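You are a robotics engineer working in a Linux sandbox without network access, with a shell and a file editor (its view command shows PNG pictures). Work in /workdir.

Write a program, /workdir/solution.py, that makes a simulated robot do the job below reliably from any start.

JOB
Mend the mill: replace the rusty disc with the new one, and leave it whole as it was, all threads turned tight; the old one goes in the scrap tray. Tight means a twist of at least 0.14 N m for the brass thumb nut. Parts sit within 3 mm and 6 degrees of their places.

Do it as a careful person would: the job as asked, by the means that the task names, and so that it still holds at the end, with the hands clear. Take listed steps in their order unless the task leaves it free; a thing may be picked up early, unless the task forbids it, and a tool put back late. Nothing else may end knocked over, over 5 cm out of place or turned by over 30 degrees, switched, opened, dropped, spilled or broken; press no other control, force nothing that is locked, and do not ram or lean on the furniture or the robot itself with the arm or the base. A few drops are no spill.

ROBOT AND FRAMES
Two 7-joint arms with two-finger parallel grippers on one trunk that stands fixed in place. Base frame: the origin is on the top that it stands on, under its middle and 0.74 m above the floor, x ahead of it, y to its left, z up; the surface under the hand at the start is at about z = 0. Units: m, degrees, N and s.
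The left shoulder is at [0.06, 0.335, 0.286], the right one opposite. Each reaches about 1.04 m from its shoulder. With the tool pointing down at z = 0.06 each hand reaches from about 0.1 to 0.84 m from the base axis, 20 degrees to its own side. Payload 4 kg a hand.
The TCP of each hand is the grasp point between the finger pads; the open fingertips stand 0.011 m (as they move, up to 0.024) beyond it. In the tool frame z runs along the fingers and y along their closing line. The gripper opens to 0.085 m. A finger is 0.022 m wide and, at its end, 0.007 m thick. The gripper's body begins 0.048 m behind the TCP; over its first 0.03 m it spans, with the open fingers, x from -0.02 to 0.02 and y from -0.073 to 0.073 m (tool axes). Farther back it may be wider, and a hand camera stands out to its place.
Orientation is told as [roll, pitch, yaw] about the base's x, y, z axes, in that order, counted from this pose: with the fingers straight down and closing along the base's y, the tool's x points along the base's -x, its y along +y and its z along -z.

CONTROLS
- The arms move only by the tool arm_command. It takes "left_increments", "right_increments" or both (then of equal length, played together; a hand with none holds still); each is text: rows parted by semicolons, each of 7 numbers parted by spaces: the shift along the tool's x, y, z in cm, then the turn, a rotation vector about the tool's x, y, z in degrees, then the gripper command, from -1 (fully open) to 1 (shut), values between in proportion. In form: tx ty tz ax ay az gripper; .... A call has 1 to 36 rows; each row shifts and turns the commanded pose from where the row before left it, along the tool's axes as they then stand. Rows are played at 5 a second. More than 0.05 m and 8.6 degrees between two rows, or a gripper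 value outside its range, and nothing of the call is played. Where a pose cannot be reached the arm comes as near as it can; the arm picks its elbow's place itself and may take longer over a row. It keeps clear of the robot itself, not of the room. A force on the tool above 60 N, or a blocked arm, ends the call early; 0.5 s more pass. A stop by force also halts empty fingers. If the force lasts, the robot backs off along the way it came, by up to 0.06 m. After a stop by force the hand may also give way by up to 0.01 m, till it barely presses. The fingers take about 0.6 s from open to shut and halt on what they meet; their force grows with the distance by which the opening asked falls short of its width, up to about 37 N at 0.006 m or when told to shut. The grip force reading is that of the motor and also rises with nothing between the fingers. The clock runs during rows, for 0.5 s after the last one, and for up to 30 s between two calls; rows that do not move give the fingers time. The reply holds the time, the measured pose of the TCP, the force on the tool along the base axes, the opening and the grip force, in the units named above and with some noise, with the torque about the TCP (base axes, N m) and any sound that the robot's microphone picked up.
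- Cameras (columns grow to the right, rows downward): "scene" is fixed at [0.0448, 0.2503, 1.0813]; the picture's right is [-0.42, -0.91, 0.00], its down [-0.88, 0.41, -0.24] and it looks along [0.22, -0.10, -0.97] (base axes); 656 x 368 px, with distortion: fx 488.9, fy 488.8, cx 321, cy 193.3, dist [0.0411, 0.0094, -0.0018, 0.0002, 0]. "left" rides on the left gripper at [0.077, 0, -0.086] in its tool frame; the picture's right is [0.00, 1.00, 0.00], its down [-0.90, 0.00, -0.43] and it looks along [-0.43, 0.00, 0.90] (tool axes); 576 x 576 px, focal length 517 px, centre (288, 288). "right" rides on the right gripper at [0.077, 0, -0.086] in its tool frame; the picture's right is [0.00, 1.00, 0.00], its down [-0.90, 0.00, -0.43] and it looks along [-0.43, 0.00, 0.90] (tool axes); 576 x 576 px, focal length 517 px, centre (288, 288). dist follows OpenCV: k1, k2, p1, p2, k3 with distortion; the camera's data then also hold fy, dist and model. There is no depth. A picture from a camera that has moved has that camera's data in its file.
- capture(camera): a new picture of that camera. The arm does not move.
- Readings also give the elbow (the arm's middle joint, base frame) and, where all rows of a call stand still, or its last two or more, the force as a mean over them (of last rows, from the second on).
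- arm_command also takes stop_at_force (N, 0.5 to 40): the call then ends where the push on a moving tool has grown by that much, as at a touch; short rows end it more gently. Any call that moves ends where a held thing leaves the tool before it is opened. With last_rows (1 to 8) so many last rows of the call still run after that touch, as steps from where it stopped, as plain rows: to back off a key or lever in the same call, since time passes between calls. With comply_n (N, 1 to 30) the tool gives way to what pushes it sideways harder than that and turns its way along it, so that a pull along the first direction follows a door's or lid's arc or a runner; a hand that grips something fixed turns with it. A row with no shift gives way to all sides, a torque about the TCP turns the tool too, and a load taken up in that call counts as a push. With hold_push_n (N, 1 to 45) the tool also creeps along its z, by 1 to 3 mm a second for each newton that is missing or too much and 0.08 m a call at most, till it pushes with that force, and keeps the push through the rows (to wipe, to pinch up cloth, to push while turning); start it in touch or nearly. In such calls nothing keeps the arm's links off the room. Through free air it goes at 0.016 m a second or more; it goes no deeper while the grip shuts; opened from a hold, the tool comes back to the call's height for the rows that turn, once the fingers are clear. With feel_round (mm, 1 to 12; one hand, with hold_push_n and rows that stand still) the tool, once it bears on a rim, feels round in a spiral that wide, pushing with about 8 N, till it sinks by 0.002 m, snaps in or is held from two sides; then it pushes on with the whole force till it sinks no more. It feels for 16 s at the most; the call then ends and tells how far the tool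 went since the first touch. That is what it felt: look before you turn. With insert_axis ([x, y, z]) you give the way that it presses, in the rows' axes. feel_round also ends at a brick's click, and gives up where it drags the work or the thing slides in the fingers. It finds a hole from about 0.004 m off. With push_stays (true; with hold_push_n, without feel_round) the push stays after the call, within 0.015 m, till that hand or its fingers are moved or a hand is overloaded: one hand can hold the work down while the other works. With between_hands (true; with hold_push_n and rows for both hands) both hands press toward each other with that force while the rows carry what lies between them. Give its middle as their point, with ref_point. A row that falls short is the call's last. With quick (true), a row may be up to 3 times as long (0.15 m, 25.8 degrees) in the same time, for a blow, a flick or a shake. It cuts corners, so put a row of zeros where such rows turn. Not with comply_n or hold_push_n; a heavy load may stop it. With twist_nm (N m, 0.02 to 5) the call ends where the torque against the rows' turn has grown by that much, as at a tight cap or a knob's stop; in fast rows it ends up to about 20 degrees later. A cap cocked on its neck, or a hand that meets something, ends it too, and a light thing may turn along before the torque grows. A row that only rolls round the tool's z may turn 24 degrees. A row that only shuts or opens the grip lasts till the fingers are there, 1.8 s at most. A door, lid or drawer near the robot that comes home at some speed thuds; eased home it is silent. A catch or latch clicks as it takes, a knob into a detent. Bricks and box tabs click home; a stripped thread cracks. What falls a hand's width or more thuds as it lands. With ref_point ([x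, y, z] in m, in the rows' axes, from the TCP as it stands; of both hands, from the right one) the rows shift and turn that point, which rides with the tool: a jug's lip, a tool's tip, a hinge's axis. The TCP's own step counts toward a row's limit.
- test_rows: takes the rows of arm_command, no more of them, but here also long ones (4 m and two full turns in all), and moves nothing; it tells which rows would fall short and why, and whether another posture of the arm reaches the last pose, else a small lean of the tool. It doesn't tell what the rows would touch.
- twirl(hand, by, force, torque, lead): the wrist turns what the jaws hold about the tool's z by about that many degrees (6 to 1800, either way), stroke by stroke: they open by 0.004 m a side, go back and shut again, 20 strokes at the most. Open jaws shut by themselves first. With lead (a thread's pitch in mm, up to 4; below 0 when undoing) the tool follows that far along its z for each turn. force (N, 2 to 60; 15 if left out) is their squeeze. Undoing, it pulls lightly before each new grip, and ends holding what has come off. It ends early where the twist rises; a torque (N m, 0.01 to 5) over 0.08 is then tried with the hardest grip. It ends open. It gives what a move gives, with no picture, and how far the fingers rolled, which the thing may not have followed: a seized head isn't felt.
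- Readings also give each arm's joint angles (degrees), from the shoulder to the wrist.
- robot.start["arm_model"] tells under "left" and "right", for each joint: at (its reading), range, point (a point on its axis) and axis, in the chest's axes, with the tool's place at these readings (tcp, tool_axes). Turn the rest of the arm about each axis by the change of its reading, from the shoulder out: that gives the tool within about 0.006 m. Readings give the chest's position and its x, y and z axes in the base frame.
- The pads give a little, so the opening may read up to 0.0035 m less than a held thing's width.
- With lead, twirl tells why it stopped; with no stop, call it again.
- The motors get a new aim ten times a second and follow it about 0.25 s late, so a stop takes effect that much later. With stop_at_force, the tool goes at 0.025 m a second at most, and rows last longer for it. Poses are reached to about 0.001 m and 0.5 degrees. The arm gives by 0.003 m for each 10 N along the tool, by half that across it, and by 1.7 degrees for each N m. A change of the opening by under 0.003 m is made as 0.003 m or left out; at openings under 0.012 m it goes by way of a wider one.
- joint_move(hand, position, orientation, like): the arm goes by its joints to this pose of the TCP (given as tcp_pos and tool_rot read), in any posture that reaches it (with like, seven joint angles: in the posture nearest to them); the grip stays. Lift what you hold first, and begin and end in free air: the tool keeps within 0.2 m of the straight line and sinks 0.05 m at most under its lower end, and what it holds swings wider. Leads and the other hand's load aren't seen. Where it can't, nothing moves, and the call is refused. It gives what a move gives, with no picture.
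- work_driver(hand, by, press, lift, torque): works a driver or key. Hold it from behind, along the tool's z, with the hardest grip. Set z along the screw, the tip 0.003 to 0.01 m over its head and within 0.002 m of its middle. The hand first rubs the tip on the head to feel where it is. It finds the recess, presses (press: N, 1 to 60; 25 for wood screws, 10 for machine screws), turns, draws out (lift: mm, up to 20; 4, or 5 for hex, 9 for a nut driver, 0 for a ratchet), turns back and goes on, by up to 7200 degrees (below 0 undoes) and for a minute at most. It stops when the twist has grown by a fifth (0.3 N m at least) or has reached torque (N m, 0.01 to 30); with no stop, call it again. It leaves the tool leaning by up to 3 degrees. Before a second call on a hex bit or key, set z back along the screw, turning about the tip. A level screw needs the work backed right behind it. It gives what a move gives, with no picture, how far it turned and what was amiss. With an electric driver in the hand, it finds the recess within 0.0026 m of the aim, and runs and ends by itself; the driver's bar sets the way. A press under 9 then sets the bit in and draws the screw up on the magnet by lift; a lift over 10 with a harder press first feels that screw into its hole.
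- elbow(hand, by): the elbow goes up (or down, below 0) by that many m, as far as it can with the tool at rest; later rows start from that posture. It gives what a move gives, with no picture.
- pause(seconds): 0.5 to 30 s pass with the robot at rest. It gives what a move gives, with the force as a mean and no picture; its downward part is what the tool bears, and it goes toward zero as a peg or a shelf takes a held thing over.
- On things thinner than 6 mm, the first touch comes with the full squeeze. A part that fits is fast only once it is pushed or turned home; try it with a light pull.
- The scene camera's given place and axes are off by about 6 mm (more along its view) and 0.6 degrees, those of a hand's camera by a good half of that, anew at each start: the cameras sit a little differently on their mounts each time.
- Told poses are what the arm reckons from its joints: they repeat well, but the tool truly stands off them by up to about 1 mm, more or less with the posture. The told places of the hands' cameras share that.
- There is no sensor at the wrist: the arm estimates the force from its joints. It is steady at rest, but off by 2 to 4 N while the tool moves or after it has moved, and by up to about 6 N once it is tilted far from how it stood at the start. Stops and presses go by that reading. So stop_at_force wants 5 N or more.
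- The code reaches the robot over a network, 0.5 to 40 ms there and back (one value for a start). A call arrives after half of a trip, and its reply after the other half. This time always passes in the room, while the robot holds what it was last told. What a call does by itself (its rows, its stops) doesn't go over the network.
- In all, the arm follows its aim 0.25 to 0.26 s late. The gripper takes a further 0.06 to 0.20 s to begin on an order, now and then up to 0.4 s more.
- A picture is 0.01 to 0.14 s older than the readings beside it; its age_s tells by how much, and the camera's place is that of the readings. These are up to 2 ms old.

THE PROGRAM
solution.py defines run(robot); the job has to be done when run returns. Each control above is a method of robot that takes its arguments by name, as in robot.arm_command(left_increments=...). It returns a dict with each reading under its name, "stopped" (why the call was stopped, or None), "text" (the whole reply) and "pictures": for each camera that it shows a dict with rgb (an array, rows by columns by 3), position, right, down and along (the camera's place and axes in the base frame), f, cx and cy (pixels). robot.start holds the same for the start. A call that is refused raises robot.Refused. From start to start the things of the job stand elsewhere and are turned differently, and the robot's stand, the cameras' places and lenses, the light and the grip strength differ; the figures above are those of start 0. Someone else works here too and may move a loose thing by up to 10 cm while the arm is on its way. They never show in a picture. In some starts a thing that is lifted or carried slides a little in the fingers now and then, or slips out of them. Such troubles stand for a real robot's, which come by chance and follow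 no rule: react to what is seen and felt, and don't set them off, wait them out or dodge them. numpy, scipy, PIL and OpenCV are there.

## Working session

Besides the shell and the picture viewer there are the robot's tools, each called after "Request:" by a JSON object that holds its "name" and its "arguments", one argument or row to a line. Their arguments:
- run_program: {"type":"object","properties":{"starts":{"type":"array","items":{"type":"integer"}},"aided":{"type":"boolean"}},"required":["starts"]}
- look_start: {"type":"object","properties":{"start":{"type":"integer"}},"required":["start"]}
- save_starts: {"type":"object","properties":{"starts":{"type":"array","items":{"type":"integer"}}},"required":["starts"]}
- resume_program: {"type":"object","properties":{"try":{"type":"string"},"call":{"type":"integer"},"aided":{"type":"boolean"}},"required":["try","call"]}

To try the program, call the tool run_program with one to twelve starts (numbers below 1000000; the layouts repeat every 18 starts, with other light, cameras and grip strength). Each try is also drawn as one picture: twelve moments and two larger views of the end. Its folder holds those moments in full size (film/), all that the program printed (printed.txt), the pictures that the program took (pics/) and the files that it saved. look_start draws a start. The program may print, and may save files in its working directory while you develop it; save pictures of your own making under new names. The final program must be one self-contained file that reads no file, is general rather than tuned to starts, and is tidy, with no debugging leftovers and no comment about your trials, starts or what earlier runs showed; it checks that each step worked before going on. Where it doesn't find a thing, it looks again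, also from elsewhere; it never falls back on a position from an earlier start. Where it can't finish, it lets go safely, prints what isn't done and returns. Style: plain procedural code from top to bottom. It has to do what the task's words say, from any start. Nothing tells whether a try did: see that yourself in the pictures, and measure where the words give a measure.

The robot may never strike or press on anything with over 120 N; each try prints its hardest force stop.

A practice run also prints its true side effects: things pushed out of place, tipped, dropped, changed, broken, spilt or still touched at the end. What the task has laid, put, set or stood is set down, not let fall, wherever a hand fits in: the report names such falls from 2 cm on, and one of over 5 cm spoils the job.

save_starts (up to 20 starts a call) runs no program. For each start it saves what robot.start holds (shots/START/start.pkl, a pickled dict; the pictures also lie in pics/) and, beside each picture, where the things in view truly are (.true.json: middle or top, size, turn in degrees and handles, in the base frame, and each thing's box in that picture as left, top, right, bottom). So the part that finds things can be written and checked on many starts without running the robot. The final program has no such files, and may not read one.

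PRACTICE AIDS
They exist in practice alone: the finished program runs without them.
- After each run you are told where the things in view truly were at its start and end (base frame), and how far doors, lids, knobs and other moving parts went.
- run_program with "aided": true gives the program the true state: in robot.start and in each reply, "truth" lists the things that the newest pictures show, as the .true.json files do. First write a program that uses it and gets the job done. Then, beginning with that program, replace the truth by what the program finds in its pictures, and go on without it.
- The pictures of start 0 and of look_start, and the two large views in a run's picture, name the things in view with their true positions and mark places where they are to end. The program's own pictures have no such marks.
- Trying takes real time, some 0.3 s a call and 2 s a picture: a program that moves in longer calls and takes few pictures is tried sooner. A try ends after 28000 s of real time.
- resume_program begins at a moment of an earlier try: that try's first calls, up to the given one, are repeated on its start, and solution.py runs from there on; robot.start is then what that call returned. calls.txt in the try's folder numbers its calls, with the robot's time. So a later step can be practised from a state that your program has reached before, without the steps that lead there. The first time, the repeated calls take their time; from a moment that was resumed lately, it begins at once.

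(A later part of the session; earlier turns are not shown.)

```bash
cd /workdir; cat w/s3.py
```

```text
# ---------------------------------------------------------------- finding things

# How high a part's origin lies when it sits on a base. The nut's is where its thread begins.
SEATS = {'nut': {'mill': 0.114}, 'crank': {'mill': 0.055, 'rest': 0.015},
         'old disc': {'mill': 0.05, 'tray': 0.004}, 'new disc': {'mill': 0.05}}
NUT_TIGHT = 0.107
FOUND = 0.55


def look(camera):
    """A new view. A part in that hand is measured anew and then masked like the fingers."""
    view = make_view(camera, STATE['robot'].capture(camera=camera)['pictures'][camera])
    name = load_of(camera)
    if name:
        measure_load(view, name)
        blank_out(view, outward(STATE['at'][name], SHAPES[name]['skin']))
    pixels = project(view, TABLE_GRID)
    tint = sample(cv2.blur(view['tint'], (5, 5)), pixels)
    STATE['bare'] |= (abs(tint) < 0.1).all(-1) & (sample(view['free'], pixels) > 0.9)
    return view


def measure_load(view, name):
    """Finds how the part lies in the fingers; it can slide and pivot only in the plane of the pads."""
    tool, held = tool_pose(view['camera']), STATE['load']['held']
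    views = [dict(view, told=np.linalg.inv(tool) @ view['told'], maps={})]
    slack = np.array([0.002, 0.0003, 0.002, 0.3, 4, 3 if name == 'crank' else 0.3])
    pose, quality = refine(views, name, held, slack)
    if quality < 0.85:
        jitter = RANDOM.normal(size=(6000, 6)) * slack * [2, 1, 2.5, 1, 2, 2]
        grip_point = pose_of(HOLDS[name][1] * UP)
        trials = nudged(held @ grip_point, jitter[:, :3], jitter[:, 3:]) @ np.linalg.inv(grip_point)
        other, better = grow(views, name, trials, slack)
        if better > quality + 0.03:
            pose, quality = other, better
    if quality > 0.4:
        STATE['load']['held'] = pose
    STATE['at'][name] = tool @ STATE['load']['held']


def seat_of(name):
    """What a thing sits on properly, if anything."""
    pose = STATE['at'][name]
    for base, height in SEATS.get(name, {}).items():
        below = height - NUT_TIGHT if name == 'nut' else 0
        if (base in STATE['at'] and apart(pose, STATE['at'][base]) < (0.025 if base == 'tray' else 0.005)
                and -0.003 - below < pose[2, 3] - height < 0.003 and tilt_of(pose) < 7):
            return base
    return 'table' if abs(pose[2, 3]) < 0.003 and tilt_of(pose) < 5 else None


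def slack_on(name, seat):
    """How far a thing can be off its expected pose on that seat (m, degrees)."""
    yaw = 5 if name in ('crank', 'rest', 'tray') else 0
    if seat in ('table', 'tray'):
        return [0.005, 0.005, 0.001 if name == 'mill' else 0, 0, 0, yaw]
    if seat and name == 'crank':
        return [0.002, 0.002, 0.001, 2, 2, yaw]
    if seat:
        return [0.0003, 0.0003, 0.003 if name == 'nut' else 0.0003, 0, 0, 0]
    return [0.003, 0.003, 0.003, 4, 4, 4]


def remember(name, pose):
    """Notes a thing's pose; what sits on it goes along. Heights count from the foot of the mill."""
    if name == 'mill':
        pose = nudged(pose, -pose[2, 3] * UP)
    for part in [p for p in SEATS if p in STATE['at'] and seat_of(p) == name]:
        STATE['at'][part] = pose @ np.linalg.inv(STATE['at'][name]) @ STATE['at'][part]
    STATE['at'][name] = pose


def track(view, name, least=0.45):
    """Measures a thing where it is expected and tells whether it is there."""
    expected, slack = STATE['at'][name], np.array(slack_on(name, seat_of(name)))
    pose, quality = refine([view], name, expected, slack)
    if quality < 0.7:
        jitter = RANDOM.normal(size=(600, 6)) * slack
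        trials = nudged(expected, jitter[:, :3], jitter[:, 3:])
        if name == 'crank':
            trials = np.vstack([trials, expected @ pose_of(turn=np.outer(np.arange(0, 360, 3), UP))])
        other, better = search([view], name, trials, slack)
        if better > quality + 0.08:
            pose, quality = other, better
    there = quality > 0.7 or (quality > least and colour_match(view, name, pose[None])[0] > 0.3)
    if there:
        remember(name, pose)
    return there


def expect(view, name, least=0.45):
    if not track(view, name, least):
        STATE['sure'].discard(name)
        raise Trouble(f'the {name} is not where it was')


def grid_round(middle, reach, step, heights=(0.0,)):
    line = np.arange(-reach, reach, step)
    return np.stack(np.meshgrid(middle[0] + line, middle[1] + line, heights), -1).reshape(-1, 3)


def fallen_poses(views, name, middle, reach):
    """Trial poses, turned any way, that put a part where the views show its colour."""
    colour, anchors = next(iter(SHAPES[name]['colours'].items()))
    step = max(SHAPES[name]['grain'], reach / 70)
    points = grid_round(middle, reach, step, np.arange(0.003, 0.15, step)).reshape(-1, 1, 3)
    shows, sees = np.zeros((2, len(points)))
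    for view in views:
        for some in np.array_split(np.arange(len(points)), len(points) // 30000 + 1):
            pixels = project(view, points[some])
            shows[some] += sample(coarse_maps(view, name, 1)[1][colour], pixels)[:, 0]
            sees[some] += sample(view['free'], pixels)[:, 0]
    odds = (shows > np.maximum(0.6 * sees, 0.5 * len(views))) * shows ** 6
    if not odds.any():
        return np.zeros((0, 4, 4))
    count = 150000
    turns = Rotation.from_quat(RANDOM.normal(size=(count, 4))).as_rotvec(degrees=True)
    # Most parts end up nearly upright or upside down.
    turns[::3, :2] *= 0.2
    poses = pose_of(RANDOM.choice(points[:, 0], count, p=odds / odds.sum()), turns)
    poses[::2] = poses[::2] @ DOWN
    poses = poses @ pose_of(-RANDOM.choice(anchors, count))
    lowest = (poses[:, 2, :3] @ SHAPES[name]['skin'][::7].T).min(1) + poses[:, 2, 3]
    in_mill = np.linalg.norm(poses[:, :2, 3] - STATE['at']['mill'][:2, 3], axis=1) < 0.15
    return poses[(lowest > -0.006) & ((lowest < 0.02) | in_mill)]


def search_in_view(views, name, poses, slack):
    """Like search, but a fit counts for less where the views miss most of the thing."""
    pose, quality = search(views, name, poses, slack)
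    if quality:
        seen = np.mean([sample(view['free'], outline(view, name, pose[None])[1]) for view in views])
        quality *= min(2 * seen, 1)
    return pose, quality


def find(views, name, middle, reach):
    """The best fit of a thing near a place: on one of its seats, standing on the table or fallen."""
    spots = grid_round(middle, reach, SHAPES[name]['grain'])
    turned = slack_on(name, 'table')[5] > 0
    trials = {'table': pose_of(spots, np.outer(RANDOM.uniform(0, 360 * turned, len(spots)), UP))}
    for base, height in SEATS.get(name, {}).items():
        if base in STATE['at'] and base != 'tray':
            yaw, sink = (a.ravel() for a in np.meshgrid(np.arange(0, 360 * turned + 1, 3),
                                                        [0, 0.003, 0.007] if name == 'nut' else [0]))
            trials[base] = STATE['at'][base] @ pose_of(np.outer(height - sink, UP), np.outer(yaw, UP))
    fits = []
    for seat, poses in trials.items():
        pose, quality = search_in_view(views, name, poses, slack_on(name, seat))
        # Down in the bowl, which mirrors the rust, little more than half of the old disc's outline shows.
        fits.append((pose, quality / (0.6 if (name, seat) == ('old disc', 'mill') else 1)))
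    if name in STATE['handled'] and best_of(fits)[1] < 0.75:
        poses = fallen_poses(views, name, middle, reach)
        lie = tilt_of(poses) // 45
        for kind in np.unique(lie):
            pose, quality = search_in_view(views, name, poses[lie == kind], [0.005] * 3 + [12] * 3)
            fits.append((pose, quality - 0.06))
    return best_of(fits)


def viewpoint(hand, spot, distance, roll):
    """A pose from which the hand's camera looks down on a spot, leaning only if that is hard to reach."""
    down = pointing_down(hand, spot * [1, 1, 0], roll)
    axis = towards(heading(spot - STATE['shoulder'][hand]) - 90)
    tools = backed_off(nudged(down, turn=np.outer(np.arange(-30, 50, 5), axis)), distance)
    highest = [raised(tool, 0.24) for tool in tools]
    return tools[(strain(hand, tools) + strain(hand, np.array(highest))).argmin()]


def nearest_hand(spot):
    costs = {hand: np.linalg.norm((spot - STATE['shoulder'][hand])[:2]) + hindrance(hand, spot)
             + strain(hand, viewpoint(hand, spot, 0.22, 0)) for hand in SIDE}
    return STATE['load'].get('hand') or min(costs, key=costs.get)


def look_round(hand, spot, distance):
    """Three views of a spot from different sides."""
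    make_room(hand, spot)
    if not load_of(hand):
        set_jaws(hand, WIDE)
    views = []
    for roll in np.copysign(110, posture(hand, STATE['aim'][hand])[-1]) * np.array([1, 0, -1]):
        cross_over(hand, viewpoint(hand, spot, distance, roll))
        views.append(look(hand))
    return views


def overviews():
    """Ever more views of the whole table: the fixed camera's, then those of each hand."""
    yield [look('scene')]
    for x, y in ((0.34, 0.3), (0.34, -0.12), (0.55, -0.1)):
        spot = np.array([x, y, 0])
        yield look_round(nearest_hand(spot), spot, 0.36)


def on_table(pose):
    """Whether there is bare table round this place, as there is round anything real."""
    distance = np.linalg.norm(TABLE_GRID - pose[:3, 3] * [1, 1, 0], axis=-1)
    around = STATE['bare'][(distance > 0.1) & (distance < 0.16)]
    return around.sum() > 200


def glimpse(views, name):
    """Notes about where a thing is, if one of the views shows it."""
    fits = [find([view], name, (0.5, 0.05), 0.6) for view in views]
    fits = [(pose, quality) for pose, quality in fits if quality > FOUND and on_table(pose)]
    if fits:
        remember(name, best_of(fits)[0])
    return bool(fits)


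def examine_mill(hand):
    """Measures the mill's axis by its rim and its yaw by its handle; the first time also the camera."""
    spot = STATE['at']['mill'][:3, 3]
    views = look_round(hand, spot, 0.34)
    if hand not in STATE['calibrated']:
        views += look_round(hand, spot, 0.21)
        if not calibrate(views, pose_of(grid_round(spot, 0.12, 0.006, np.arange(-0.012, 0.013, 0.004)))):
            return False
        STATE['calibrated'].add(hand)
    pose, quality = find(views, 'mill', spot, 0.15)
    if quality < FOUND:
        return False
    trials, slack = nudged(pose, turn=np.outer(np.arange(0, 360, 2), UP)), [0, 0, 0, 0, 0, 5]
    pose, quality = best_of(search([view], 'handle', trials, slack) for view in views)
    if quality > 0.4:
        remember('mill', refine(views, 'handle', pose, slack)[0])
    return quality > 0.4


def ready(hand):
    if hand not in STATE['calibrated'] and not examine_mill(hand):
        raise Trouble(f'the {hand} hand cannot make out the mill')


def examine(name):
    """Looks for a thing from close by, round the place where it was last."""
    for _ in range(3):
        spot = STATE['at'][name][:3, 3].copy()
        hand = nearest_hand(spot)
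        if name == 'mill':
            found = examine_mill(hand)
        else:
            ready(hand)
            pose, quality = find(look_round(hand, spot, 0.16 + min(spot[2], 0.07)), name, spot, 0.15)
            found = quality > 0.4
            if found:
                remember(name, pose)
        if not found or apart(STATE['at'][name], pose_of(spot)) < 0.04:
            break
    return found


def locate(name):
    """Makes sure where a thing is: where it was last, else wherever it shows."""
    if name not in {'table', *STATE['sure']}:
        if not examine(name) and not any(glimpse(views, name) and examine(name) for views in overviews()):
            raise Stuck(f'the {name} was not found')
        STATE['sure'].add(name)


def find_crank():
    """Measures which way the crank points on the mill. The nut and the old disc are on its axis."""
    locate('mill')
    mill = STATE['at']['mill']
    trials = mill @ pose_of(SEATS['crank']['mill'] * UP, np.outer(np.arange(0, 360, 2), UP))
    views = look_round(nearest_hand(mill[:3, 3]), mill[:3, 3], 0.21)
    crank, quality = search(views, 'crank', trials, slack_on('crank', 'mill'))
    if quality < 0.4:
        raise Trouble('the crank was not found on the mill')
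    STATE['crank yaw'] = wrapped(heading(crank[:3, 0]) - heading(mill[:3, 0]))
    STATE['at'].update({'crank': crank, 'nut': nudged(mill, NUT_TIGHT * UP),
                        'old disc': nudged(mill, SEATS['old disc']['mill'] * UP)})
    STATE['sure'].update(['nut', 'crank', 'old disc'])


def survey():
    """Finds everything that the job needs before anything is touched."""
    wanted = ['mill', 'new disc', 'tray', 'rest']
    for views in overviews():
        wanted = [name for name in wanted if name not in STATE['at'] and not glimpse(views, name)]
        if not wanted:
            return find_crank()
    raise Trouble(f'the {wanted[0]} was not found')


# ---------------------------------------------------------------- handling parts

PITCH = 0.00125
HALF_STROKE = 122
TCP_OVER_NUT = 0.029
TWIST = 0.16


def reach_for(hand, name, grip):
    """Brings the open fingers round a part, looking at it on the way and once they are there."""
    ready(hand)
    make_room(hand, STATE['at'][name][:3, 3])
    cross_over(hand, backed_off(STATE['at'][name] @ grip, 0.08))
    set_jaws(hand, OPEN)
    creep(hand, backed_off(STATE['at'][name] @ grip, 0.08))
    view, seat = look(hand), seat_of(name)
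    if seat in ('mill', 'rest'):
        expect(view, seat)
    if seat != 'mill' or 'disc' not in name:
        expect(view, name, 0.25)
        creep(hand, STATE['at'][name] @ grip, 0.0015)
        expect(look(hand), name, 0.25)
    creep(hand, STATE['at'][name] @ grip, 0.0015)


def take_hold(hand, name):
    STATE['handled'].add(name)
    set_jaws(hand, HOLDS[name][0] - 0.01)
    if abs(opening_of(hand) - HOLDS[name][0] + 0.001) > 0.004:
        raise Trouble(f'the fingers did not get a proper hold of the {name}')
    STATE['load'] = {'hand': hand, 'name': name, 'held': np.linalg.inv(tool_pose(hand)) @ STATE['at'][name]}


def let_go(hand):
    STATE['load'] = {}
    set_jaws(hand, OPEN)


def over_nut(hand, roll, rise=0.0):
    """The tool's pose for turning the nut on the spindle."""
    position = STATE['at']['mill'][:3, 3] + (STATE['at']['nut'][2, 3] + TCP_OVER_NUT + rise) * UP
    return pointing_down(hand, position, roll)


def reach_for_nut(roll):
    hand = min(SIDE, key=lambda hand: strain(hand, over_nut(hand, 0)) + hindrance(hand, STATE['at']['nut'][:3, 3]))
    reach_for(hand, 'nut', np.linalg.inv(STATE['at']['nut']) @ over_nut(hand, roll))
    return hand


def roll_round_nut(hand, roll):
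    """Rolls the open fingers round the nut, by way of the middle of the wrist's range."""
    play(hand, way(hand, [over_nut(hand, 0)], 0.03))
    arrive(hand, over_nut(hand, roll))


def watch_nut(hand):
    """Measures anew where the mill stands and how high the nut is on its thread."""
    view = look(hand)
    expect(view, 'mill')
    STATE['at']['nut'] = nudged(STATE['at']['mill'], STATE['at']['nut'][2, 3] * UP)
    expect(view, 'nut', 0.25)
    return STATE['at']['nut'][2, 3]


def first_stroke(hand, loose):
    """Where the fingers first take the nut to undo it, and the poses that lead from there into the stroke."""
    if loose:
        # A nut that has dropped onto the spindle sticks until it has been turned in a little.
        return [over_nut(hand, 90 - HALF_STROKE), over_nut(hand, -HALF_STROKE, -PITCH / 4)]
    # Pressing down keeps the mill from turning along while a tight nut is broken loose.
    return [over_nut(hand, turn - HALF_STROKE, rise) for turn, rise in ((0, 0), (0, -0.003), (30, -0.003))]


def unscrew():
    """Turns the nut off the spindle, stroke by stroke. Returns the hand that then holds it."""
    hand = reach_for_nut(-HALF_STROKE)
    for stroke in range(16):
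        height = watch_nut(hand)
        rise = PITCH * 2 * HALF_STROKE / 360
        near_end = height + rise > SEATS['nut']['mill'] - 0.002 or stroke > 8
        start, *stops = [over_nut(hand, -HALF_STROKE)] if stroke else first_stroke(hand, near_end)
        middle, turned = over_nut(hand, 0, rise / 2), over_nut(hand, HALF_STROKE - 50, rise)
        back, pulled, lifted = (over_nut(hand, HALF_STROKE, rise + pull) for pull in (0, 0.0018, 0.009))
        stops += [middle, turned, pulled, back] if near_end else [middle, back]
        arrive(hand, start, within=0.0015)
        take_hold(hand, 'nut')
        if not play(hand, way(hand, stops, 0.001)):
            raise Trouble('the nut does not turn')
        if near_end and move(hand, lifted, 0.001, stop_at_force=6) and track(look(hand), 'mill'):
            return hand
        move(hand, back, 0.002)
        let_go(hand)
        STATE['at']['nut'] = nudged(STATE['at']['mill'], min(height + rise, SEATS['nut']['mill']) * UP)
        roll_round_nut(hand, -HALF_STROKE)
    raise Trouble('the nut does not come off')


def pick_up(name, base):
    """Takes a part in a grip that suits where it goes next. Returns that base, or a stop on the way."""
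    if name == 'nut' and seat_of('nut') == 'mill':
        unscrew()
        return base
    hand, grip, stop = plan_move(name, base)
    reach_for(hand, name, grip)
    take_hold(hand, name)
    return stop


def set_down(base):
    """Sets the part in the hand down on a base, lets go of it and backs off."""
    hand, name = STATE['load']['hand'], STATE['load']['name']
    top = 0.0 if base == 'table' else SHAPES[base]['skin'][:, 2].max()

    def best_place():
        grip = np.linalg.inv(STATE['load']['held'])
        poses, costs = easiest(hand, *places(name, base), grip[None], obstacles(without=name))
        if costs[0] >= NO_GO:
            raise Trouble(f'the {name} cannot be set on the {base} in this grip')
        return poses[0]

    def tool_for(pose):
        return pose @ np.linalg.inv(STATE['load']['held'])

    cross_over(hand, STATE['aim'][hand])
    look(hand)
    place = best_place()
    make_room(hand, place[:3, 3])
    cross_over(hand, tool_for(place))
    for attempt in range(5):
        view = look(hand)
        if base in ('mill', 'rest'):
            before = STATE['at'][base]
            expect(view, base)
            place = STATE['at'][base] @ np.linalg.inv(before) @ place
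        aside = towards(120 * attempt) * (0.0012 if attempt > 1 else 0)
        entry = nudged(place, aside + (max(top - place[2, 3], 0) + 0.005) * UP)
        creep(hand, tool_for(entry), 0.0009)
        move(hand, tool_for(nudged(place, aside - 0.004 * UP)), 0.003, stop_at_force=6)
        if STATE['at'][name][2, 3] - place[2, 3] < 0.0022:
            break
        cross_over(hand, tool_for(place))
    else:
        raise Trouble(f'the {name} does not go onto the {base}')
    let_go(hand)
    STATE['at'][name] = place
    creep(hand, backed_off(STATE['aim'][hand], 0.08))
    view = look(hand)
    if base != 'table':
        expect(view, base)
    if not (seat_of(name) and track(view, name)):
        STATE['sure'].discard(name)


def recover(name, trouble):
    """After a mishap: distrusts what may have moved, and backs an empty hand off."""
    print(f'Trying again: {trouble}.')
    hand = STATE['working']
    if hand and not load_of(hand):
        STATE['sure'] -= {name, 'mill'}
        set_jaws(hand, OPEN)
        if STATE['aim'][hand][2, 3] < 0.17:
            move(hand, backed_off(STATE['aim'][hand], 0.06), 0.005, stop_at_force=10)


def insist(name, step, *details):
    """Does a step on the named thing, and does it anew after a mishap. Returns what the step returns."""
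    for _ in range(4):
        try:
            return step(*details)
        except Trouble as trouble:
            recover(name, trouble)
    raise Stuck(f'there is too much trouble with the {name}')


def in_place(name, base):
    """Whether a part sits on the base; on the mill, the crank also has to point as it did."""
    if (name, base) == ('crank', 'mill'):
        yaw = heading(STATE['at'][name][:3, 0]) - heading(STATE['at'][base][:3, 0])
        return seat_of(name) == base and abs(wrapped(yaw - STATE['crank yaw'])) < 3
    return seat_of(name) == base


def bring(name, base):
    """Moves a part onto a base or the table, and sees that it sits there."""
    if (name, base) == ('crank', 'mill'):
        # Only a look from all sides tells whether the mill has been turned meanwhile.
        STATE['sure'].discard('mill')
    failures = 0
    for attempt in range(12):
        try:
            locate('mill')
            if STATE['load']:
                failures += 1
                stop = refuge(name, base) if failures > 1 else base
            else:
                failures = 0
                locate(base)
                locate(name)
                if in_place(name, base):
                    return
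                if attempt > 2 and name == 'nut' and 0.015 < apart(STATE['at'][name], STATE['at']['mill']) < 0.07:
                    raise Buried('the nut lies out of reach in the bowl')
                stop = pick_up(name, base)
            locate(stop)
            set_down(stop)
        except Trouble as trouble:
            recover(name, trouble)
    raise Stuck(f'the {name} could not be put on the {base}')


def run_down(hand):
    """Turns the nut down its thread; tells whether it has come to its seat and withstands the twist there."""
    resists = False
    for _ in range(12):
        reply = STATE['robot'].twirl(hand=hand, by=30 if resists else 360, lead=PITCH / MM, torque=TWIST)
        STATE['reply'] = reply
        STATE['aim'][hand], STATE['jaws'][hand] = tool_pose(hand), opening_of(hand)
        resisted, resists = resists, 'rose to the torque' in (reply['stopped'] or '')
        set_jaws(hand, OPEN)
        height = watch_nut(hand)
        roll_round_nut(hand, 60)
        if resisted and resists and abs(reply['fingers rolled']) < 8:
            return height < NUT_TIGHT + 0.0015
    return False


def tighten():
    """Screws the nut on and tells whether it has become tight."""
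    bring('nut', 'mill')
    hand = reach_for_nut(60)
    tight = run_down(hand)
    if tight:
        # A last turn in the hardest grip, pressing down so that the mill stays put.
        set_jaws(hand, 0.0)
        if not play(hand, way(hand, [over_nut(hand, roll, -0.003) for roll in (60, 50, 40, 40)], 0.001)):
            raise Trouble('the last turn of the nut was cut short')
        set_jaws(hand, OPEN)
        watch_nut(hand)
    creep(hand, backed_off(STATE['aim'][hand], 0.08))
    return tight


def fasten_nut():
    """Turns the nut tight. One that jams or does not take the thread is taken off and started anew."""
    for _ in range(3):
        if insist('nut', tighten):
            return
        bring('nut', 'table')
    raise Stuck('the nut does not get tight')


def withdraw():
    """Lowers what is still held until it rests, lets go of it and takes the hand clear."""
    hand = STATE['working']
    if load_of(hand):
        move(hand, nudged(STATE['aim'][hand], -STATE['aim'][hand][2, 3] * UP), 0.005, stop_at_force=6)
    let_go(hand)
    park(hand, [pose[:3, 3] for pose in STATE['at'].values()])


# ---------------------------------------------------------------- the job

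MOVES = [('nut', 'table'), ('crank', 'rest'), ('old disc', 'tray'),
         ('new disc', 'mill'), ('crank', 'mill'), ('nut', 'mill')]


def begin(robot):
    start = robot.start
    STATE.update({'robot': robot, 'reply': start, 'at': {}, 'sure': set(), 'load': {}, 'working': None,
                  'calibrated': set(), 'handled': set(), 'missed': {hand: [] for hand in SIDE},
                  'table tint': {}, 'bare': np.zeros(TABLE_GRID.shape[:2], bool),
                  'mount': {camera: np.eye(4) for camera in ('scene', *SIDE)}})
    STATE['aim'] = {hand: tool_pose(hand) for hand in SIDE}
    STATE['jaws'] = {hand: min(opening_of(hand), WIDE) for hand in SIDE}
    STATE['shoulder'] = {hand: np.add(start['chest position'], start['arm_model'][hand]['point'][1])
                         for hand in SIDE}


def unbury():
    """Takes the topmost part out of the mill to get at a nut that has fallen in."""
    STATE['sure'].discard('nut')
    for name, base in (('crank', 'rest'), ('old disc', 'tray'), ('new disc', 'table')):
        if seat_of(name) == 'mill':
            return bring(name, base)
    raise Stuck('the nut cannot be got out of the bowl')


def run(robot):
    begin(robot)
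    done = 0
    try:
        insist('mill', survey)
        while done < len(MOVES):
            try:
                bring(*MOVES[done])
                if done == len(MOVES) - 1:
                    fasten_nut()
                done += 1
            except Buried:
                done = 0
                unbury()
        print('The mill is mended.')
    except (Stuck, robot.Refused) as reason:
        undone = [f'{name} to the {base}' for name, base in MOVES[done:]] + ['nut turned tight']
        print(f'Stopped: {reason}. Not done: {", ".join(undone)}.')
    if STATE['at'] and STATE['working']:
        try:
            insist('mill', withdraw)
        except (Stuck, robot.Refused):
            print(f'The {STATE["working"]} hand could not be taken clear.')
```

```bash
cd /workdir; cat w/dbg.py; echo ------; cat w/bd.sh; echo ------; cat w/drop.py; echo ------; cat w/show.py; echo -----; cat w/p8.py; echo ----; cat w/pic.py; ls runs | tail -40
```

```text
# ======================= practice logging (not part of the solution)
import time as _time, traceback as _tb
_T = {}; _NAMES = {'food mill bowl': 'mill', 'new disc': 'new disc', 'mill crank': 'crank', 'brass thumb nut': 'nut', 'rusty disc': 'old disc', 'scrap tray': 'tray', 'crank rest': 'rest'}
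_D = {'depth': 0, 'n': 0, 'robot': None}
import builtins as _b
def _fprint(*a, **k):
    with open('log.txt', 'a') as f: _b.print(*a, file=f)
def print(*a, **k):
    _fprint(*a); _b.print('%.0f' % STATE.get('reply', {}).get('t', 0), *a, flush=True)
def _f(p):
    if isinstance(p, np.ndarray) and p.shape == (4, 4): return '(%.1f %.1f %.1f y%.1f t%.1f)' % (*(p[:3, 3] * 1000), heading(p[:3, 0]), tilt_of(p))
    if isinstance(p, np.ndarray): return str(np.round(p, 3)) if p.size < 7 else 'arr%s' % (p.shape,)
    if isinstance(p, dict): return 'view'
    if isinstance(p, (list, tuple)): return '[' + ' '.join(_f(q) for q in p[:7]) + ']'
    if isinstance(p, (float, np.floating)): return '%.3g' % p
    return str(p)
def _log(*a): _fprint('%6.1f' % STATE.get('reply', {}).get('t', 0), '  ' * _D['depth'] + ' '.join(str(x) for x in a), flush=True)
def _tr(name):
    t = _T.get(name)
    return '' if not t else 'TRUE c(%.0f %.0f %.0f) y%s t%s z%s' % (*(np.array(t['centre']) * 1000), t['yaw'], t['tilt'], t['foot_top_z'])
def _wrap(fn, enter=False, after=None):
    g = globals()[fn]
    def w(*a, **k):
        if enter: _log('>', fn, _f(a), k or '')
        _D['depth'] += enter; t0 = _time.process_time()
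        try: r = g(*a, **k)
        finally: _D['depth'] -= enter
        dt = _time.process_time() - t0
        if not enter or r is not None: _log('<' if enter else '-', fn, '' if enter else _f(a), '=', _f(r), after(*a) if after else '', '%.1fs' % dt if dt > 1.5 else '')
        return r
    globals()[fn] = w
class _Robot:
    def __init__(s, r): s.r = r; s.start = r.start; s.Refused = r.Refused
    def __getattr__(s, n):
        def call(**k):
            if n == 'arm_command' and 'hook' in _D: _D['hook'](s.r, k)
            try: r = getattr(s.r, n)(**k); _D['n'] += 1
            except s.Refused as e: _log('REFUSED', n, str(e)[:200], _f([np.array(v) for v in k.values() if isinstance(v, list)])); raise
            for t in r.get('truth', []):
                if 'centre' in t and t['name'] in _NAMES: _T[_NAMES[t['name']]] = t
            if n == 'capture': _log('[%d] picture' % _D['n'], k['camera'])
            elif n == 'test_rows':
                if 'every row' not in r['text']: _log('[%d] test_rows' % _D['n'], r['text'][:300].replace('\n', ' | '))
            else:
                h = k.get('hand') or [x for x in SIDE if x + '_increments' in k][0]
                ex = [l[:110] for l in r['text'].split('\n') if not l.startswith(('left_', 'right_', 'chest', 't:')) and 'joints allow' not in l and not (l.startswith(('hardest', 'stops so')) and l in _D.setdefault('said', set()) or _D.setdefault('said', set()).add(l)) and not l.startswith('truth')]
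                _fprint('%6.1f' % r['t'], '  ' * _D['depth'] + '[%d]' % _D['n'], n[:5], h[0], len(k.get(h + '_increments', '').split(';')), {a: b for a, b in k.items() if 'incr' not in a and a not in ('hand', 'position', 'orientation', 'like')} or '', np.round(np.array(r[h + '_tcp_pos']) * 1000, 1).tolist(), r[h + '_tool_rot'], 'F', r[h + '_contact_force'], 'w', r[h + '_grip_width'], 'q', [int(q) for q in r[h + '_joint angles']], 'e', [int(1000 * q) for q in r[h + '_elbow']], ex or '', flush=True)
            return r
        return call
for _n in ('survey', 'bring', 'locate', 'examine', 'examine_mill', 'pick_up', 'unscrew', 'reach_for', 'set_down', 'tighten', 'withdraw', 'find_crank', 'plan_move', 'park', 'recover', 'glimpse'): _wrap(_n, True)
_wrap('find', after=lambda v, n, *a: _tr(n))
_wrap('calibrate', after=lambda v, m: '%s %s' % (np.round(STATE['mount'][v[0]['camera']][:3, 3] * 1000, 2), np.round(Rotation.from_matrix(STATE['mount'][v[0]['camera']][:3, :3]).as_rotvec(degrees=True), 2)))
_refine, _search = refine, search
def refine(v, n, *a):
    r = _refine(v, n, *a); _D['q'] = _D.get('q', []) + ['%.2f' % r[1]]; return r
def search(v, n, *a):
    q = _D.get('q', []); r = _search(v, n, *a); _D['q'] = q + ['s%.2f' % r[1]]
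    if n == 'handle': _log('handle', _f(r), _tr('mill'))
    return r
def _qs(): return 'q ' + ' '.join(_D.get('q', []))
for _n, _a in (('track', lambda v, n, *a: _f(STATE['at'][n]) + ' ' + _qs() + ' ' + _tr(n)), ('measure_load', lambda v, n: _f(STATE['at'][n]) + ' held' + _f(STATE['load']['held']) + ' ' + _qs() + ' ' + _tr(n))):
    def _mk(g):
        def w(*a):
            _D['q'] = []; return g(*a)
        return w
    globals()[_n] = _mk(globals()[_n]); _wrap(_n, after=_a)
_run = run
def run(robot):
    try: _run(_Robot(robot))
    except Exception: print(_tb.format_exc())
------
#!/bin/bash
# bd.sh "drops dict" seed
cd /workdir; sed -e "s/DROPS_HERE/$1/" -e "s/SEED_HERE/$2/" w/drop.py > /tmp/drop.py; w/build.sh w/dbg.py /tmp/drop.py
------

# ======================= practice: provoked drops (not part of the solution)
_DROPS = DROPS_HERE
_set_down = set_down
def set_down(base):
    hand, name = STATE['load']['hand'], STATE['load']['name']
    if 'rng' not in _D: _D['rng'] = np.random.default_rng(int(abs(STATE['robot'].start['pictures']['scene']['position'][0]) * 1e7) + SEED_HERE)
    rng = _D['rng']; key = name + '>' + base; chance, where = _DROPS.pop(key, (0, 0))
    if rng.random() < chance:
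        where = rng.choice(where.split())
        level = safe_level(hand, STATE['aim'][hand][None])
        if where == 'lift':
            z0 = STATE['aim'][hand][2, 3]
            creep(hand, raised(STATE['aim'][hand], level - rng.uniform(0, 0.25) * (level - z0)))
        else:
            cross_over(hand, STATE['aim'][hand]); look(hand)
            poses, costs = easiest(hand, *places(name, base), np.linalg.inv(STATE['load']['held'])[None], obstacles(without=name))
            goal = poses[0] @ np.linalg.inv(STATE['load']['held']); make_room(hand, goal[:3, 3])
            path_ = route(hand, STATE['aim'][hand], goal); goal = raised(goal, safe_level(hand, path_))
            path_ = route(hand, raised(STATE['aim'][hand], goal[2, 3]), goal)
            cross_over(hand, path_[-1] if where == 'hover' else path_[rng.integers(2, 22)])
        print('PROVOKED', key, where, _f(STATE['at'][name]))
        set_jaws(hand, HOLDS[name][0] + 0.004); set_jaws(hand, HOLDS[name][0] - 0.01)
        STATE['load'] = {}
        raise Trouble('provoked (still between the fingers)')
    return _set_down(base)
_recover = recover
def recover(name, trouble):
    _recover(name, trouble)
    if 'slipped' in str(trouble) or 'provoked' in str(trouble):
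        STATE['robot'].capture(camera=STATE['working']); m = STATE['at']['mill']
        print('   now', name, _tr(name), 'mill', _f(m))
------
import sys,re,glob
f=sys.argv[1]; a=float(sys.argv[2]) if len(sys.argv)>2 else 0; b=float(sys.argv[3]) if len(sys.argv)>3 else 1e9
mode=sys.argv[4] if len(sys.argv)>4 else 'a'
t=0
for l in open((glob.glob(f'/workdir/runs/{f}/**/log.txt',recursive=True)+[f'/workdir/runs/{f}/printed.txt'])[0]):
    m=re.match(r'\s*([\d.]+) ',l)
    if m: t=float(m.group(1))
    if not a<=t<=b: continue
    if 'picture' in l or ' handle ' in l: continue
    if mode=='s' and re.search(r'\[\d+\] (arm_c|elbow|joint)',l) and not re.search(r"\['",l): continue
    if mode=='s' and ('> locate' in l or 'elbow' in l or '> examine' in l or '< examine' in l or 'glimpse' in l): continue
    l=re.sub(r' +',' ',l).replace(', ',' ').replace("{'stop_at_force': ",'{f').replace('out of reach approached as far as the arm can','OOR').replace('arm_c ','')
    print(l.rstrip()[:230])
-----
import sys; sys.argv,A=sys.argv[:1],sys.argv[1:]
exec(open('/workdir/w/p5.py').read())
import re
def inhand(run):
    d='/workdir/runs/'+run; fs=sorted(f for f in glob.glob(d+'/pics/*.png') if not f.split('/')[-1].startswith('000')); k=0; mount={}
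    for l in open(d+'/log.txt'):
        if '] picture' in l: f=fs[k]; k+=1; cam=f.split('_')[-1][:-4]
        m=re.search(r'calibrate .*= True \[(.*?)\] \[(.*?)\]',l)
        if m: mount[cam]=pose_of(np.array(m[1].split(),float)/1000,np.array(m[2].split(),float))
        m=re.search(r' w ([\d.]+) q',l)
        if m: w=float(m[1])
        m=re.search(r'^\s*([\d.]+) .*measure_load \[view (.*?)\] .*held\((.*?) y(.*?) t(.*?)\) q (.*?) TRUE',l)
        if m: yield dict(t=float(m[1]),name=m[2],pos=np.array(m[3].split(),float)/1000,yaw=float(m[4]),tilt=float(m[5]),q=m[6],f=f,cam=cam,mount=mount[cam],w=w)
def trial(o,start):
    reset(); STATE['mount'][o['cam']]=o['mount']; v=V(o['f'],o['w']); STATE['at']={}; STATE['load']={'held':start}
    measure_load(v,o['name']); h=STATE['load']['held']
    q=refine([dict(v,told=np.linalg.inv(CUR['tool'])@v['told'],maps={})],o['name'],h,[1e-5]*6,(1.5,))[1]
    return '(%.1f %.1f %.1f t%.0f q%.2f)'%(*(h[:3,3]*1000),tilt_of(h),q)
rng=np.random.default_rng(1)
if A[0]=='808':
    for o in inhand('035_start808'):
        t0=time.time()
        if o['t'] in (253.9,267.4,273.3): print(o['t'],[trial(o,pose_of([-.0005,0,.0294])@DOWN) for _ in range(3)],'%.0fs'%(time.time()-t0))
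        if o['t'] in (755.1,769.9,778.0,812.2,850.9): print(o['t'],[trial(o,pose_of(p,[0,t,0])) for p,t in (([.0062,0,.0257],119),([.0062,0,.0257],-119),([.001,0,.0297],131),([.001,0,.0297],-131))])
else:
    for run in A[1:]:
        L=[o for o in inhand(run) if o['name']==A[0] and o['tilt']>175]
        for o in L[1::2]:
            h=pose_of(o['pos'],o['yaw']*UP)@pose_of(turn=[180,0,0])
            print(run[4:],o['t'],(o['pos']*1000).round(1),o['q'],*[trial(o,nudged(h,rng.uniform(-1,1,3)*[.003,0,.006],rng.uniform(-1,1,3)*[0,6,0])) for _ in range(3)],flush=True)
----
import sys,re,glob
# pic.py RUN t : file of the picture taken at time t
def pic(run,t):
    fs=sorted(f for f in glob.glob(f'/workdir/runs/{run}/pics/*.png') if not f.split('/')[-1].startswith('000'))
    ts=[float(l.split()[0]) for l in open((glob.glob(f'/workdir/runs/{run}/**/log.txt',recursive=True)+[f'/workdir/runs/{run}/printed.txt'])[0]) if re.search(r'\] picture',l)]
    assert len(fs)==len(ts),(len(fs),len(ts))
    return [f for f,x in zip(fs,ts) if abs(x-t)<0.06]
if __name__=='__main__' and len(sys.argv)>2 and 'pic.py' in sys.argv[0]:
    for t in sys.argv[2:]: print(*pic(sys.argv[1],float(t)))
022_start7
023_start3
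024_start3
025_start3
026_start3
027_start1
027_start10
027_start14
027_start4
028_start13
028_start2
028_start5
028_start6
028_start8
028_start9
029_start12
029_start15
029_start16
029_start17
030_start12
030_start15
030_start16
030_start17
031_start17
032_start17
033_start17
034_start12
034_start15
034_start16
034_start17
035_start101
035_start202
035_start22
035_start303
035_start404
035_start505
035_start606
035_start707
035_start808
035_start909
```

```bash
cd /workdir; cat w/cases.py; echo -----; cat w/p5.py; echo -----; cat w/p6.py; echo ----; cat w/p7.py; echo ----; cat w/p4.py; echo; cat w/off.py
```

```text
# collects fallen-part view triples from the logs -> w/cases.pkl
import re,glob,pickle,sys,numpy as np
out=[]; wide=[]
for d in sorted(glob.glob('/workdir/runs/0[2-9]*')):
    logs=glob.glob(d+'/**/log.txt',recursive=True)+[d+'/printed.txt']
    try: L=open(logs[0]).read().split('\n')
    except: continue
    fs=sorted(f for f in glob.glob(d+'/pics/*.png') if not f.split('/')[-1].startswith('000'))
    if len(fs)!=sum('] picture' in l for l in L) or int(d.split('/')[-1][:3])<27: continue
    k=0; pics=[]; mount={}; mill=None; slipped=False; seen=set()
    for l in L:
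        if '] picture' in l: pics.append(fs[k]); k+=1
        m=re.search(r'calibrate .*= True \[(.*?)\] \[(.*?)\]',l)
        if m: mount[pics[-1].split('_')[-1][:-4]]=([float(x) for x in m[1].split()],[float(x) for x in m[2].split()])
        m=re.search(r'find \[\[view view view.*?\] mill .*= \[\(([-\d.]+) ([-\d.]+)',l)
        if m: mill=(float(m[1]),float(m[2]))
        if '> glimpse' in l and slipped: g=pics[-1:] if 'scene' in pics[-1] else pics[-3:]; gl=True
        m=re.search(r'^\s*([\d.]+) .*find \[\[view\] (nut|crank|old disc|new disc) .* TRUE c\((.*?)\) y([-\d.]+) t(\d+)',l)
        if m and slipped and gl:
            gl=False; cam=g[-1].split('_')[-1][:-4]
            wide.append(dict(run=d,t=float(m[1]),name=m[2],pics=g,cam=cam,mount=mount.get(cam,([0]*3,[0]*3)),mill=mill,c=[float(x) for x in m[3].split()],yaw=float(m[4]),tilt=int(m[5])))
        if 'slipped' in l: slipped=True
        m=re.search(r'^\s*([\d.]+) .*find \[\[view view view\] (nut|crank|old disc|new disc) \[(.*?)\] 0.15\] = \[(.*?) ([\d.e-]+)\] TRUE c\((.*?)\) y([-\d.]+) t(\d+)',l)
        if m and slipped:
            cam=pics[-1].split('_')[-1][:-4]; c=[float(x) for x in m[6].split()]; spot=[float(x)*1000 for x in m[3].split()]
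            key=(m[2],m[6])
            if cam in mount and np.hypot(c[0]-spot[0],c[1]-spot[1])<130 and (int(m[8])>3 or c[2]>30 and m[2]=='nut' and c[2]<110) and sum(x==key for x in [o['key'] for o in out if o['run']==d])<2:
                out.append(dict(run=d,t=float(m[1]),name=m[2],spot=spot,pics=pics[-3:],cam=cam,mount=mount[cam],mill=mill,c=c,yaw=float(m[7]),tilt=int(m[8]),q=float(m[5]),key=key))
pickle.dump(wide,open('/workdir/w/wide.pkl','wb')); print(len(wide))
pickle.dump(out,open('/workdir/w/cases.pkl','wb'))
import collections; print(collections.Counter(o['name'] for o in out))
-----
exec(open('/workdir/w/off.py').read())
_o,_t=opening_of,tool_pose
exec(open('/workdir/w/s2.py').read()); exec(open('/workdir/w/s3.py').read())
opening_of,tool_pose=_o,_t
import pickle
CASES=pickle.load(open('/workdir/w/cases.pkl','rb'))
CEN={'crank':[.0125,0,.043],'nut':[0,0,.009]}
def load(o):
    reset(); STATE['mount'][o['cam']]=pose_of(np.array(o['mount'][0])/1000,o['mount'][1]); STATE['at']={'mill':standing(np.array(o['mill'])/1000)}; STATE['handled']={o['name']}
    return [V(f) for f in o['pics']]
def err(o,p):
    if p is None: return 999,999
    e=np.linalg.norm(outward(p,np.array([CEN.get(o['name'],[0,0,.025])]))[0]*1000-o['c'])
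    return e,max(abs(tilt_of(p)-o['tilt']),abs(wrapped(heading(p[:3,0])-o['yaw'])) if o['name']=='crank' else 0)
def bench(sel):
    for i,o in enumerate(CASES):
        if not sel(i,o): continue
        vs=load(o); t0=time.time(); p,q=find(vs,o['name'],np.array(o['spot'])/1000,0.15); e=err(o,p)
        print(i,o['run'][14:],o['t'],o['name'],'z%d t%d'%(o['c'][2],o['tilt']),'was %.2f now %.2f'%(o['q'],q),'err %.1f mm %.0f deg'%e,'%.0fs'%(time.time()-t0),'' if e[0]<(4.5 if o['tilt']>140 else 3.2) and e[1]<3 else 'BAD',flush=True)
if __name__=='__main__' and len(sys.argv)>1: bench(lambda i,o:sys.argv[1] in o['name'] or str(i) in sys.argv[1:])
-----
import sys; sys.argv,A=sys.argv[:1],sys.argv[1:]
exec(open('/workdir/w/p5.py').read())
rows=[]; best={}
try: best=pickle.load(open('/tmp/best.pkl','rb'))
except: pass
for i in map(int,A):
    o=CASES[i]; vs=load(o); n=o['name']; k=(o['run'],o['t'])
    p,q=refine(vs,n,best[k],[.002]*3+[3]*3,(3,2,1.5)) if k in best else find(vs,n,np.array(o['spot'])/1000,0.15)
    for r in range(40):
        j=RANDOM.normal(size=6)*[.001,.001,.001,2,2,2]; p2,q2=refine(vs,n,nudged(p,j[:3],j[3:]),[.005]*3+[12]*3)
        if q2>q: p,q=p2,q2
    best[k]=p; print(i,'%.2f'%q,err(o,p)); row=[]
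    for v in vs:
        c=project(v,outward(p,np.array([[.01,0,.04]])))[0]; S=2.2
        M=np.array([[S,0,250-S*c[0]],[0,S,250-S*c[1]]]); im=cv2.warpAffine(np.uint8(np.clip(v['image']*1.25,0,255)),M,(500,500),flags=cv2.INTER_CUBIC)
        _,px,nn,shown,_=(a[0] for a in outline(v,n,p[None])); of,f=edge_offsets(v,px,nn,1.5)
        for u,g in zip(px[shown]*S+M[:,2],(f&(abs(of)<0.9))[shown]): cv2.circle(im,(int(round(u[0])),int(round(u[1]))),2,(0,255,0) if g else (255,0,255),-1)
        row.append(im)
    rows.append(np.hstack(row))
pickle.dump(best,open('/tmp/best.pkl','wb'))
cv2.imwrite('/tmp/m.png',np.vstack(rows)[...,::-1])
----
import sys; sys.argv,A=sys.argv[:1],sys.argv[1:]
exec(open('/workdir/w/p5.py').read())
for i,o in enumerate(pickle.load(open('/workdir/w/wide.pkl','rb'))):
    if A and i%2!=int(A[0]): continue
    vs=load(o); t0=time.time(); r=[]
    for g in [[v] for v in vs]+([vs] if len(vs)>1 else []):
        p,q=find(g,o['name'],(0.5,0.05),0.6); r.append('%.2f/%.0fmm'%(q,err(o,p)[0]))
    print(i,o['run'][14:],o['t'],o['name'],o['cam'],o['c'],o['tilt'],*r,'%.0fs'%(time.time()-t0),flush=True)
----
import sys,time
from scipy.spatial import ConvexHull
exec(open('/workdir/w/s1.py').read()); exec(open('/workdir/w/s2.py').read()); exec(open('/workdir/w/s3.py').read())
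make_room=lambda *a:None; in_reach=lambda *a:True
def world():
    mill=standing([.30,.2],0,-95.5)
    STATE.update(at={'mill':mill,'tray':standing([.309,-.18],0,-90),'rest':standing([.32,.495],0,-90)},missed={'left':[],'right':[]},
     bare=np.ones(TABLE_GRID.shape[:2],bool),shoulder={'left':np.array([.06,.335,.286]),'right':np.array([.06,-.335,.286])},working='left',sure=set(),load={}); STATE['crank yaw']=30
def rests(name,com):
    sk=SHAPES[name]['skin']; h=ConvexHull(sk); out=[]
    d=-(h.equations[:,:3]@com+h.equations[:,3])
    for s,e,dd in zip(h.simplices,h.equations,d):
        p=com+dd*e[:3]; A=np.vstack([sk[s].T,np.ones(3)]); w=np.linalg.lstsq(A,np.append(p,1),rcond=None)[0]
        if (w>-1e-6).all() and not any(n@e[:3]>0.97 for n,_ in out): out.append((e[:3],dd))
    return out
name,base=sys.argv[1:3]
com={'crank':[0.002,0,0.028],'nut':[0,0,.0105]}.get(name,[0,0,.008])
rng=np.random.default_rng(0)
R=rests(name,np.array(com))
if name!='crank': R=list({int(np.degrees(np.arccos(-n[2]))/20):(n,d) for n,d in R}.values())
for n,d in R:
    print('down',n.round(2),'com h %.0f'%(d*1000))
    for k in range(int(sys.argv[3])):
        world(); P=np.eye(4); P[:3,:3]=Rotation.align_vectors([[0,0,-1]],[n])[0].as_matrix()
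        spot=[(.45,.05),(.36,.36),(.2,-.02),(.48,.25)][k%4]
        P=standing(spot,0,rng.uniform(0,360))@P; P[2,3]-=outward(P,SHAPES[name]['skin'])[:,2].min(); STATE['at'][name]=P
        t=time.time()
        try:
            h,g,stop=plan_move(name,base); T=STATE['at'][name]@g
            e,c=easiest(h,*places(name,stop),g[None],obstacles(without=name))
            print('  ',spot,'tilt %.0f'%tilt_of(P),h,stop,'grip lean %.0f'%(180-tilt_of(g)),np.round(g[:3,3]*1000),'tool lean %.0f'%(180-tilt_of(T)),'-> %.0f part tilt %.0f'%(180-tilt_of(e[0]@g),tilt_of(e[0])),'%.0fs'%(time.time()-t))
        except Trouble as e: print('  ',spot,'tilt %.0f'%tilt_of(P),'NONE','%.0fs'%(time.time()-t))

"""offline harness"""
import sys,json,glob,time,os
sys.path.insert(0,'/workdir/w'); import vis
exec(open('/workdir/w/s1.py').read())
CUR={}
def opening_of(h): return CUR['w']
def tool_pose(h): return CUR['tool']
def reset():
    STATE['table tint']={}; STATE['mount']={c:np.eye(4) for c in ('scene','left','right')}
reset()
def V(f,w=0.085):
    c=vis.load(f); cam=f.replace('.png','').split('_')[-1]
    if cam!='scene':
        A=np.column_stack([c['right'],c['down'],c['along']]); M=np.array([[0,1,0],[-0.903,0,-0.4296],[-0.4296,0,0.903]]).T
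        T=np.eye(4); T[:3,:3]=Rotation.from_matrix(A@M.T).as_matrix(); T[:3,3]=c['position']-T[:3,:3]@[0.077,0,-0.086]
        CUR.update(w=w,tool=T)
    v=make_view(cam,c); v['name']=f; v['tool']=CUR.get('tool'); return v
def overlay(v,things,mask=True):
    im=np.clip(v['image'],0,255).astype(np.uint8).copy()
    if mask: im[v['free']<0.5,2]=np.maximum(im[v['free']<0.5,2],110)
    for name,pose in things:
        if pose is None: continue
        _,px,n,shown,_=(a[0] for a in outline(v,name,pose[None])); o,f=edge_offsets(v,px,n,1.5)
        for u,g in zip(px[shown],(f&(abs(o)<0.9))[shown]): cv2.circle(im,(int(round(u[0])),int(round(u[1]))),1,(0,255,0) if g else (255,0,255),-1)
    return im
def fmt(p): return 'None' if p is None else '(%.1f %.1f %.1f yaw %.1f tilt %.1f)'%(*(p[:3,3]*1000),heading(p[:3,0]),tilt_of(p))
def truth_of(s):
    T={}
    for c in ('scene','left','right'):
        for t in json.load(open(f'/workdir/shots/{s}/pics/000_{c}.true.json'))['things']:
            if 'centre' in t: T[t['name']]=t
    return T
```

```bash
cd /workdir; for r in runs/035_*; do echo "== $r"; cut -c1-150 $r/printed.txt | head -14; done
```

```text
== runs/035_start101
817 The mill is mended.
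== runs/035_start202
464 Trying again: the new disc slipped out of the fingers.
924 The mill is mended.
== runs/035_start22
854 The mill is mended.
== runs/035_start303
413 Trying again: the old disc slipped out of the fingers.
598 Trying again: the new disc slipped out of the fingers.
1009 The mill is mended.
== runs/035_start404
359 Trying again: the crank slipped out of the fingers.
535 Stopped: the crank was not found. Not done: crank to the rest, old disc to the tray, new disc to the mill, crank to the mill, nut to the mill, nut
== runs/035_start505
836 The mill is mended.
== runs/035_start606
843 The mill is mended.
== runs/035_start707
838 The mill is mended.
== runs/035_start808
270 Trying again: the left hand was held up on its way.
622 Trying again: the nut slipped out of the fingers.
808 Trying again: the nut does not go onto the mill.
850 Trying again: the nut does not go onto the mill.
851 Trying again: the nut cannot be set on the table in this grip.
852 Trying again: the nut cannot be set on the table in this grip.
854 Trying again: the nut cannot be set on the table in this grip.
854 Trying again: the nut cannot be set on the table in this grip.
856 Trying again: the nut cannot be set on the table in this grip.
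856 Trying again: the nut cannot be set on the table in this grip.
858 Trying again: the nut cannot be set on the table in this grip.
859 Trying again: the nut cannot be set on the table in this grip.
859 Stopped: the nut could not be put on the mill. Not done: nut to the mill, nut turned tight.
== runs/035_start909
404 Trying again: the old disc slipped out of the fingers.
470 Trying again: the old disc slipped out of the fingers.
955 The mill is mended.
```

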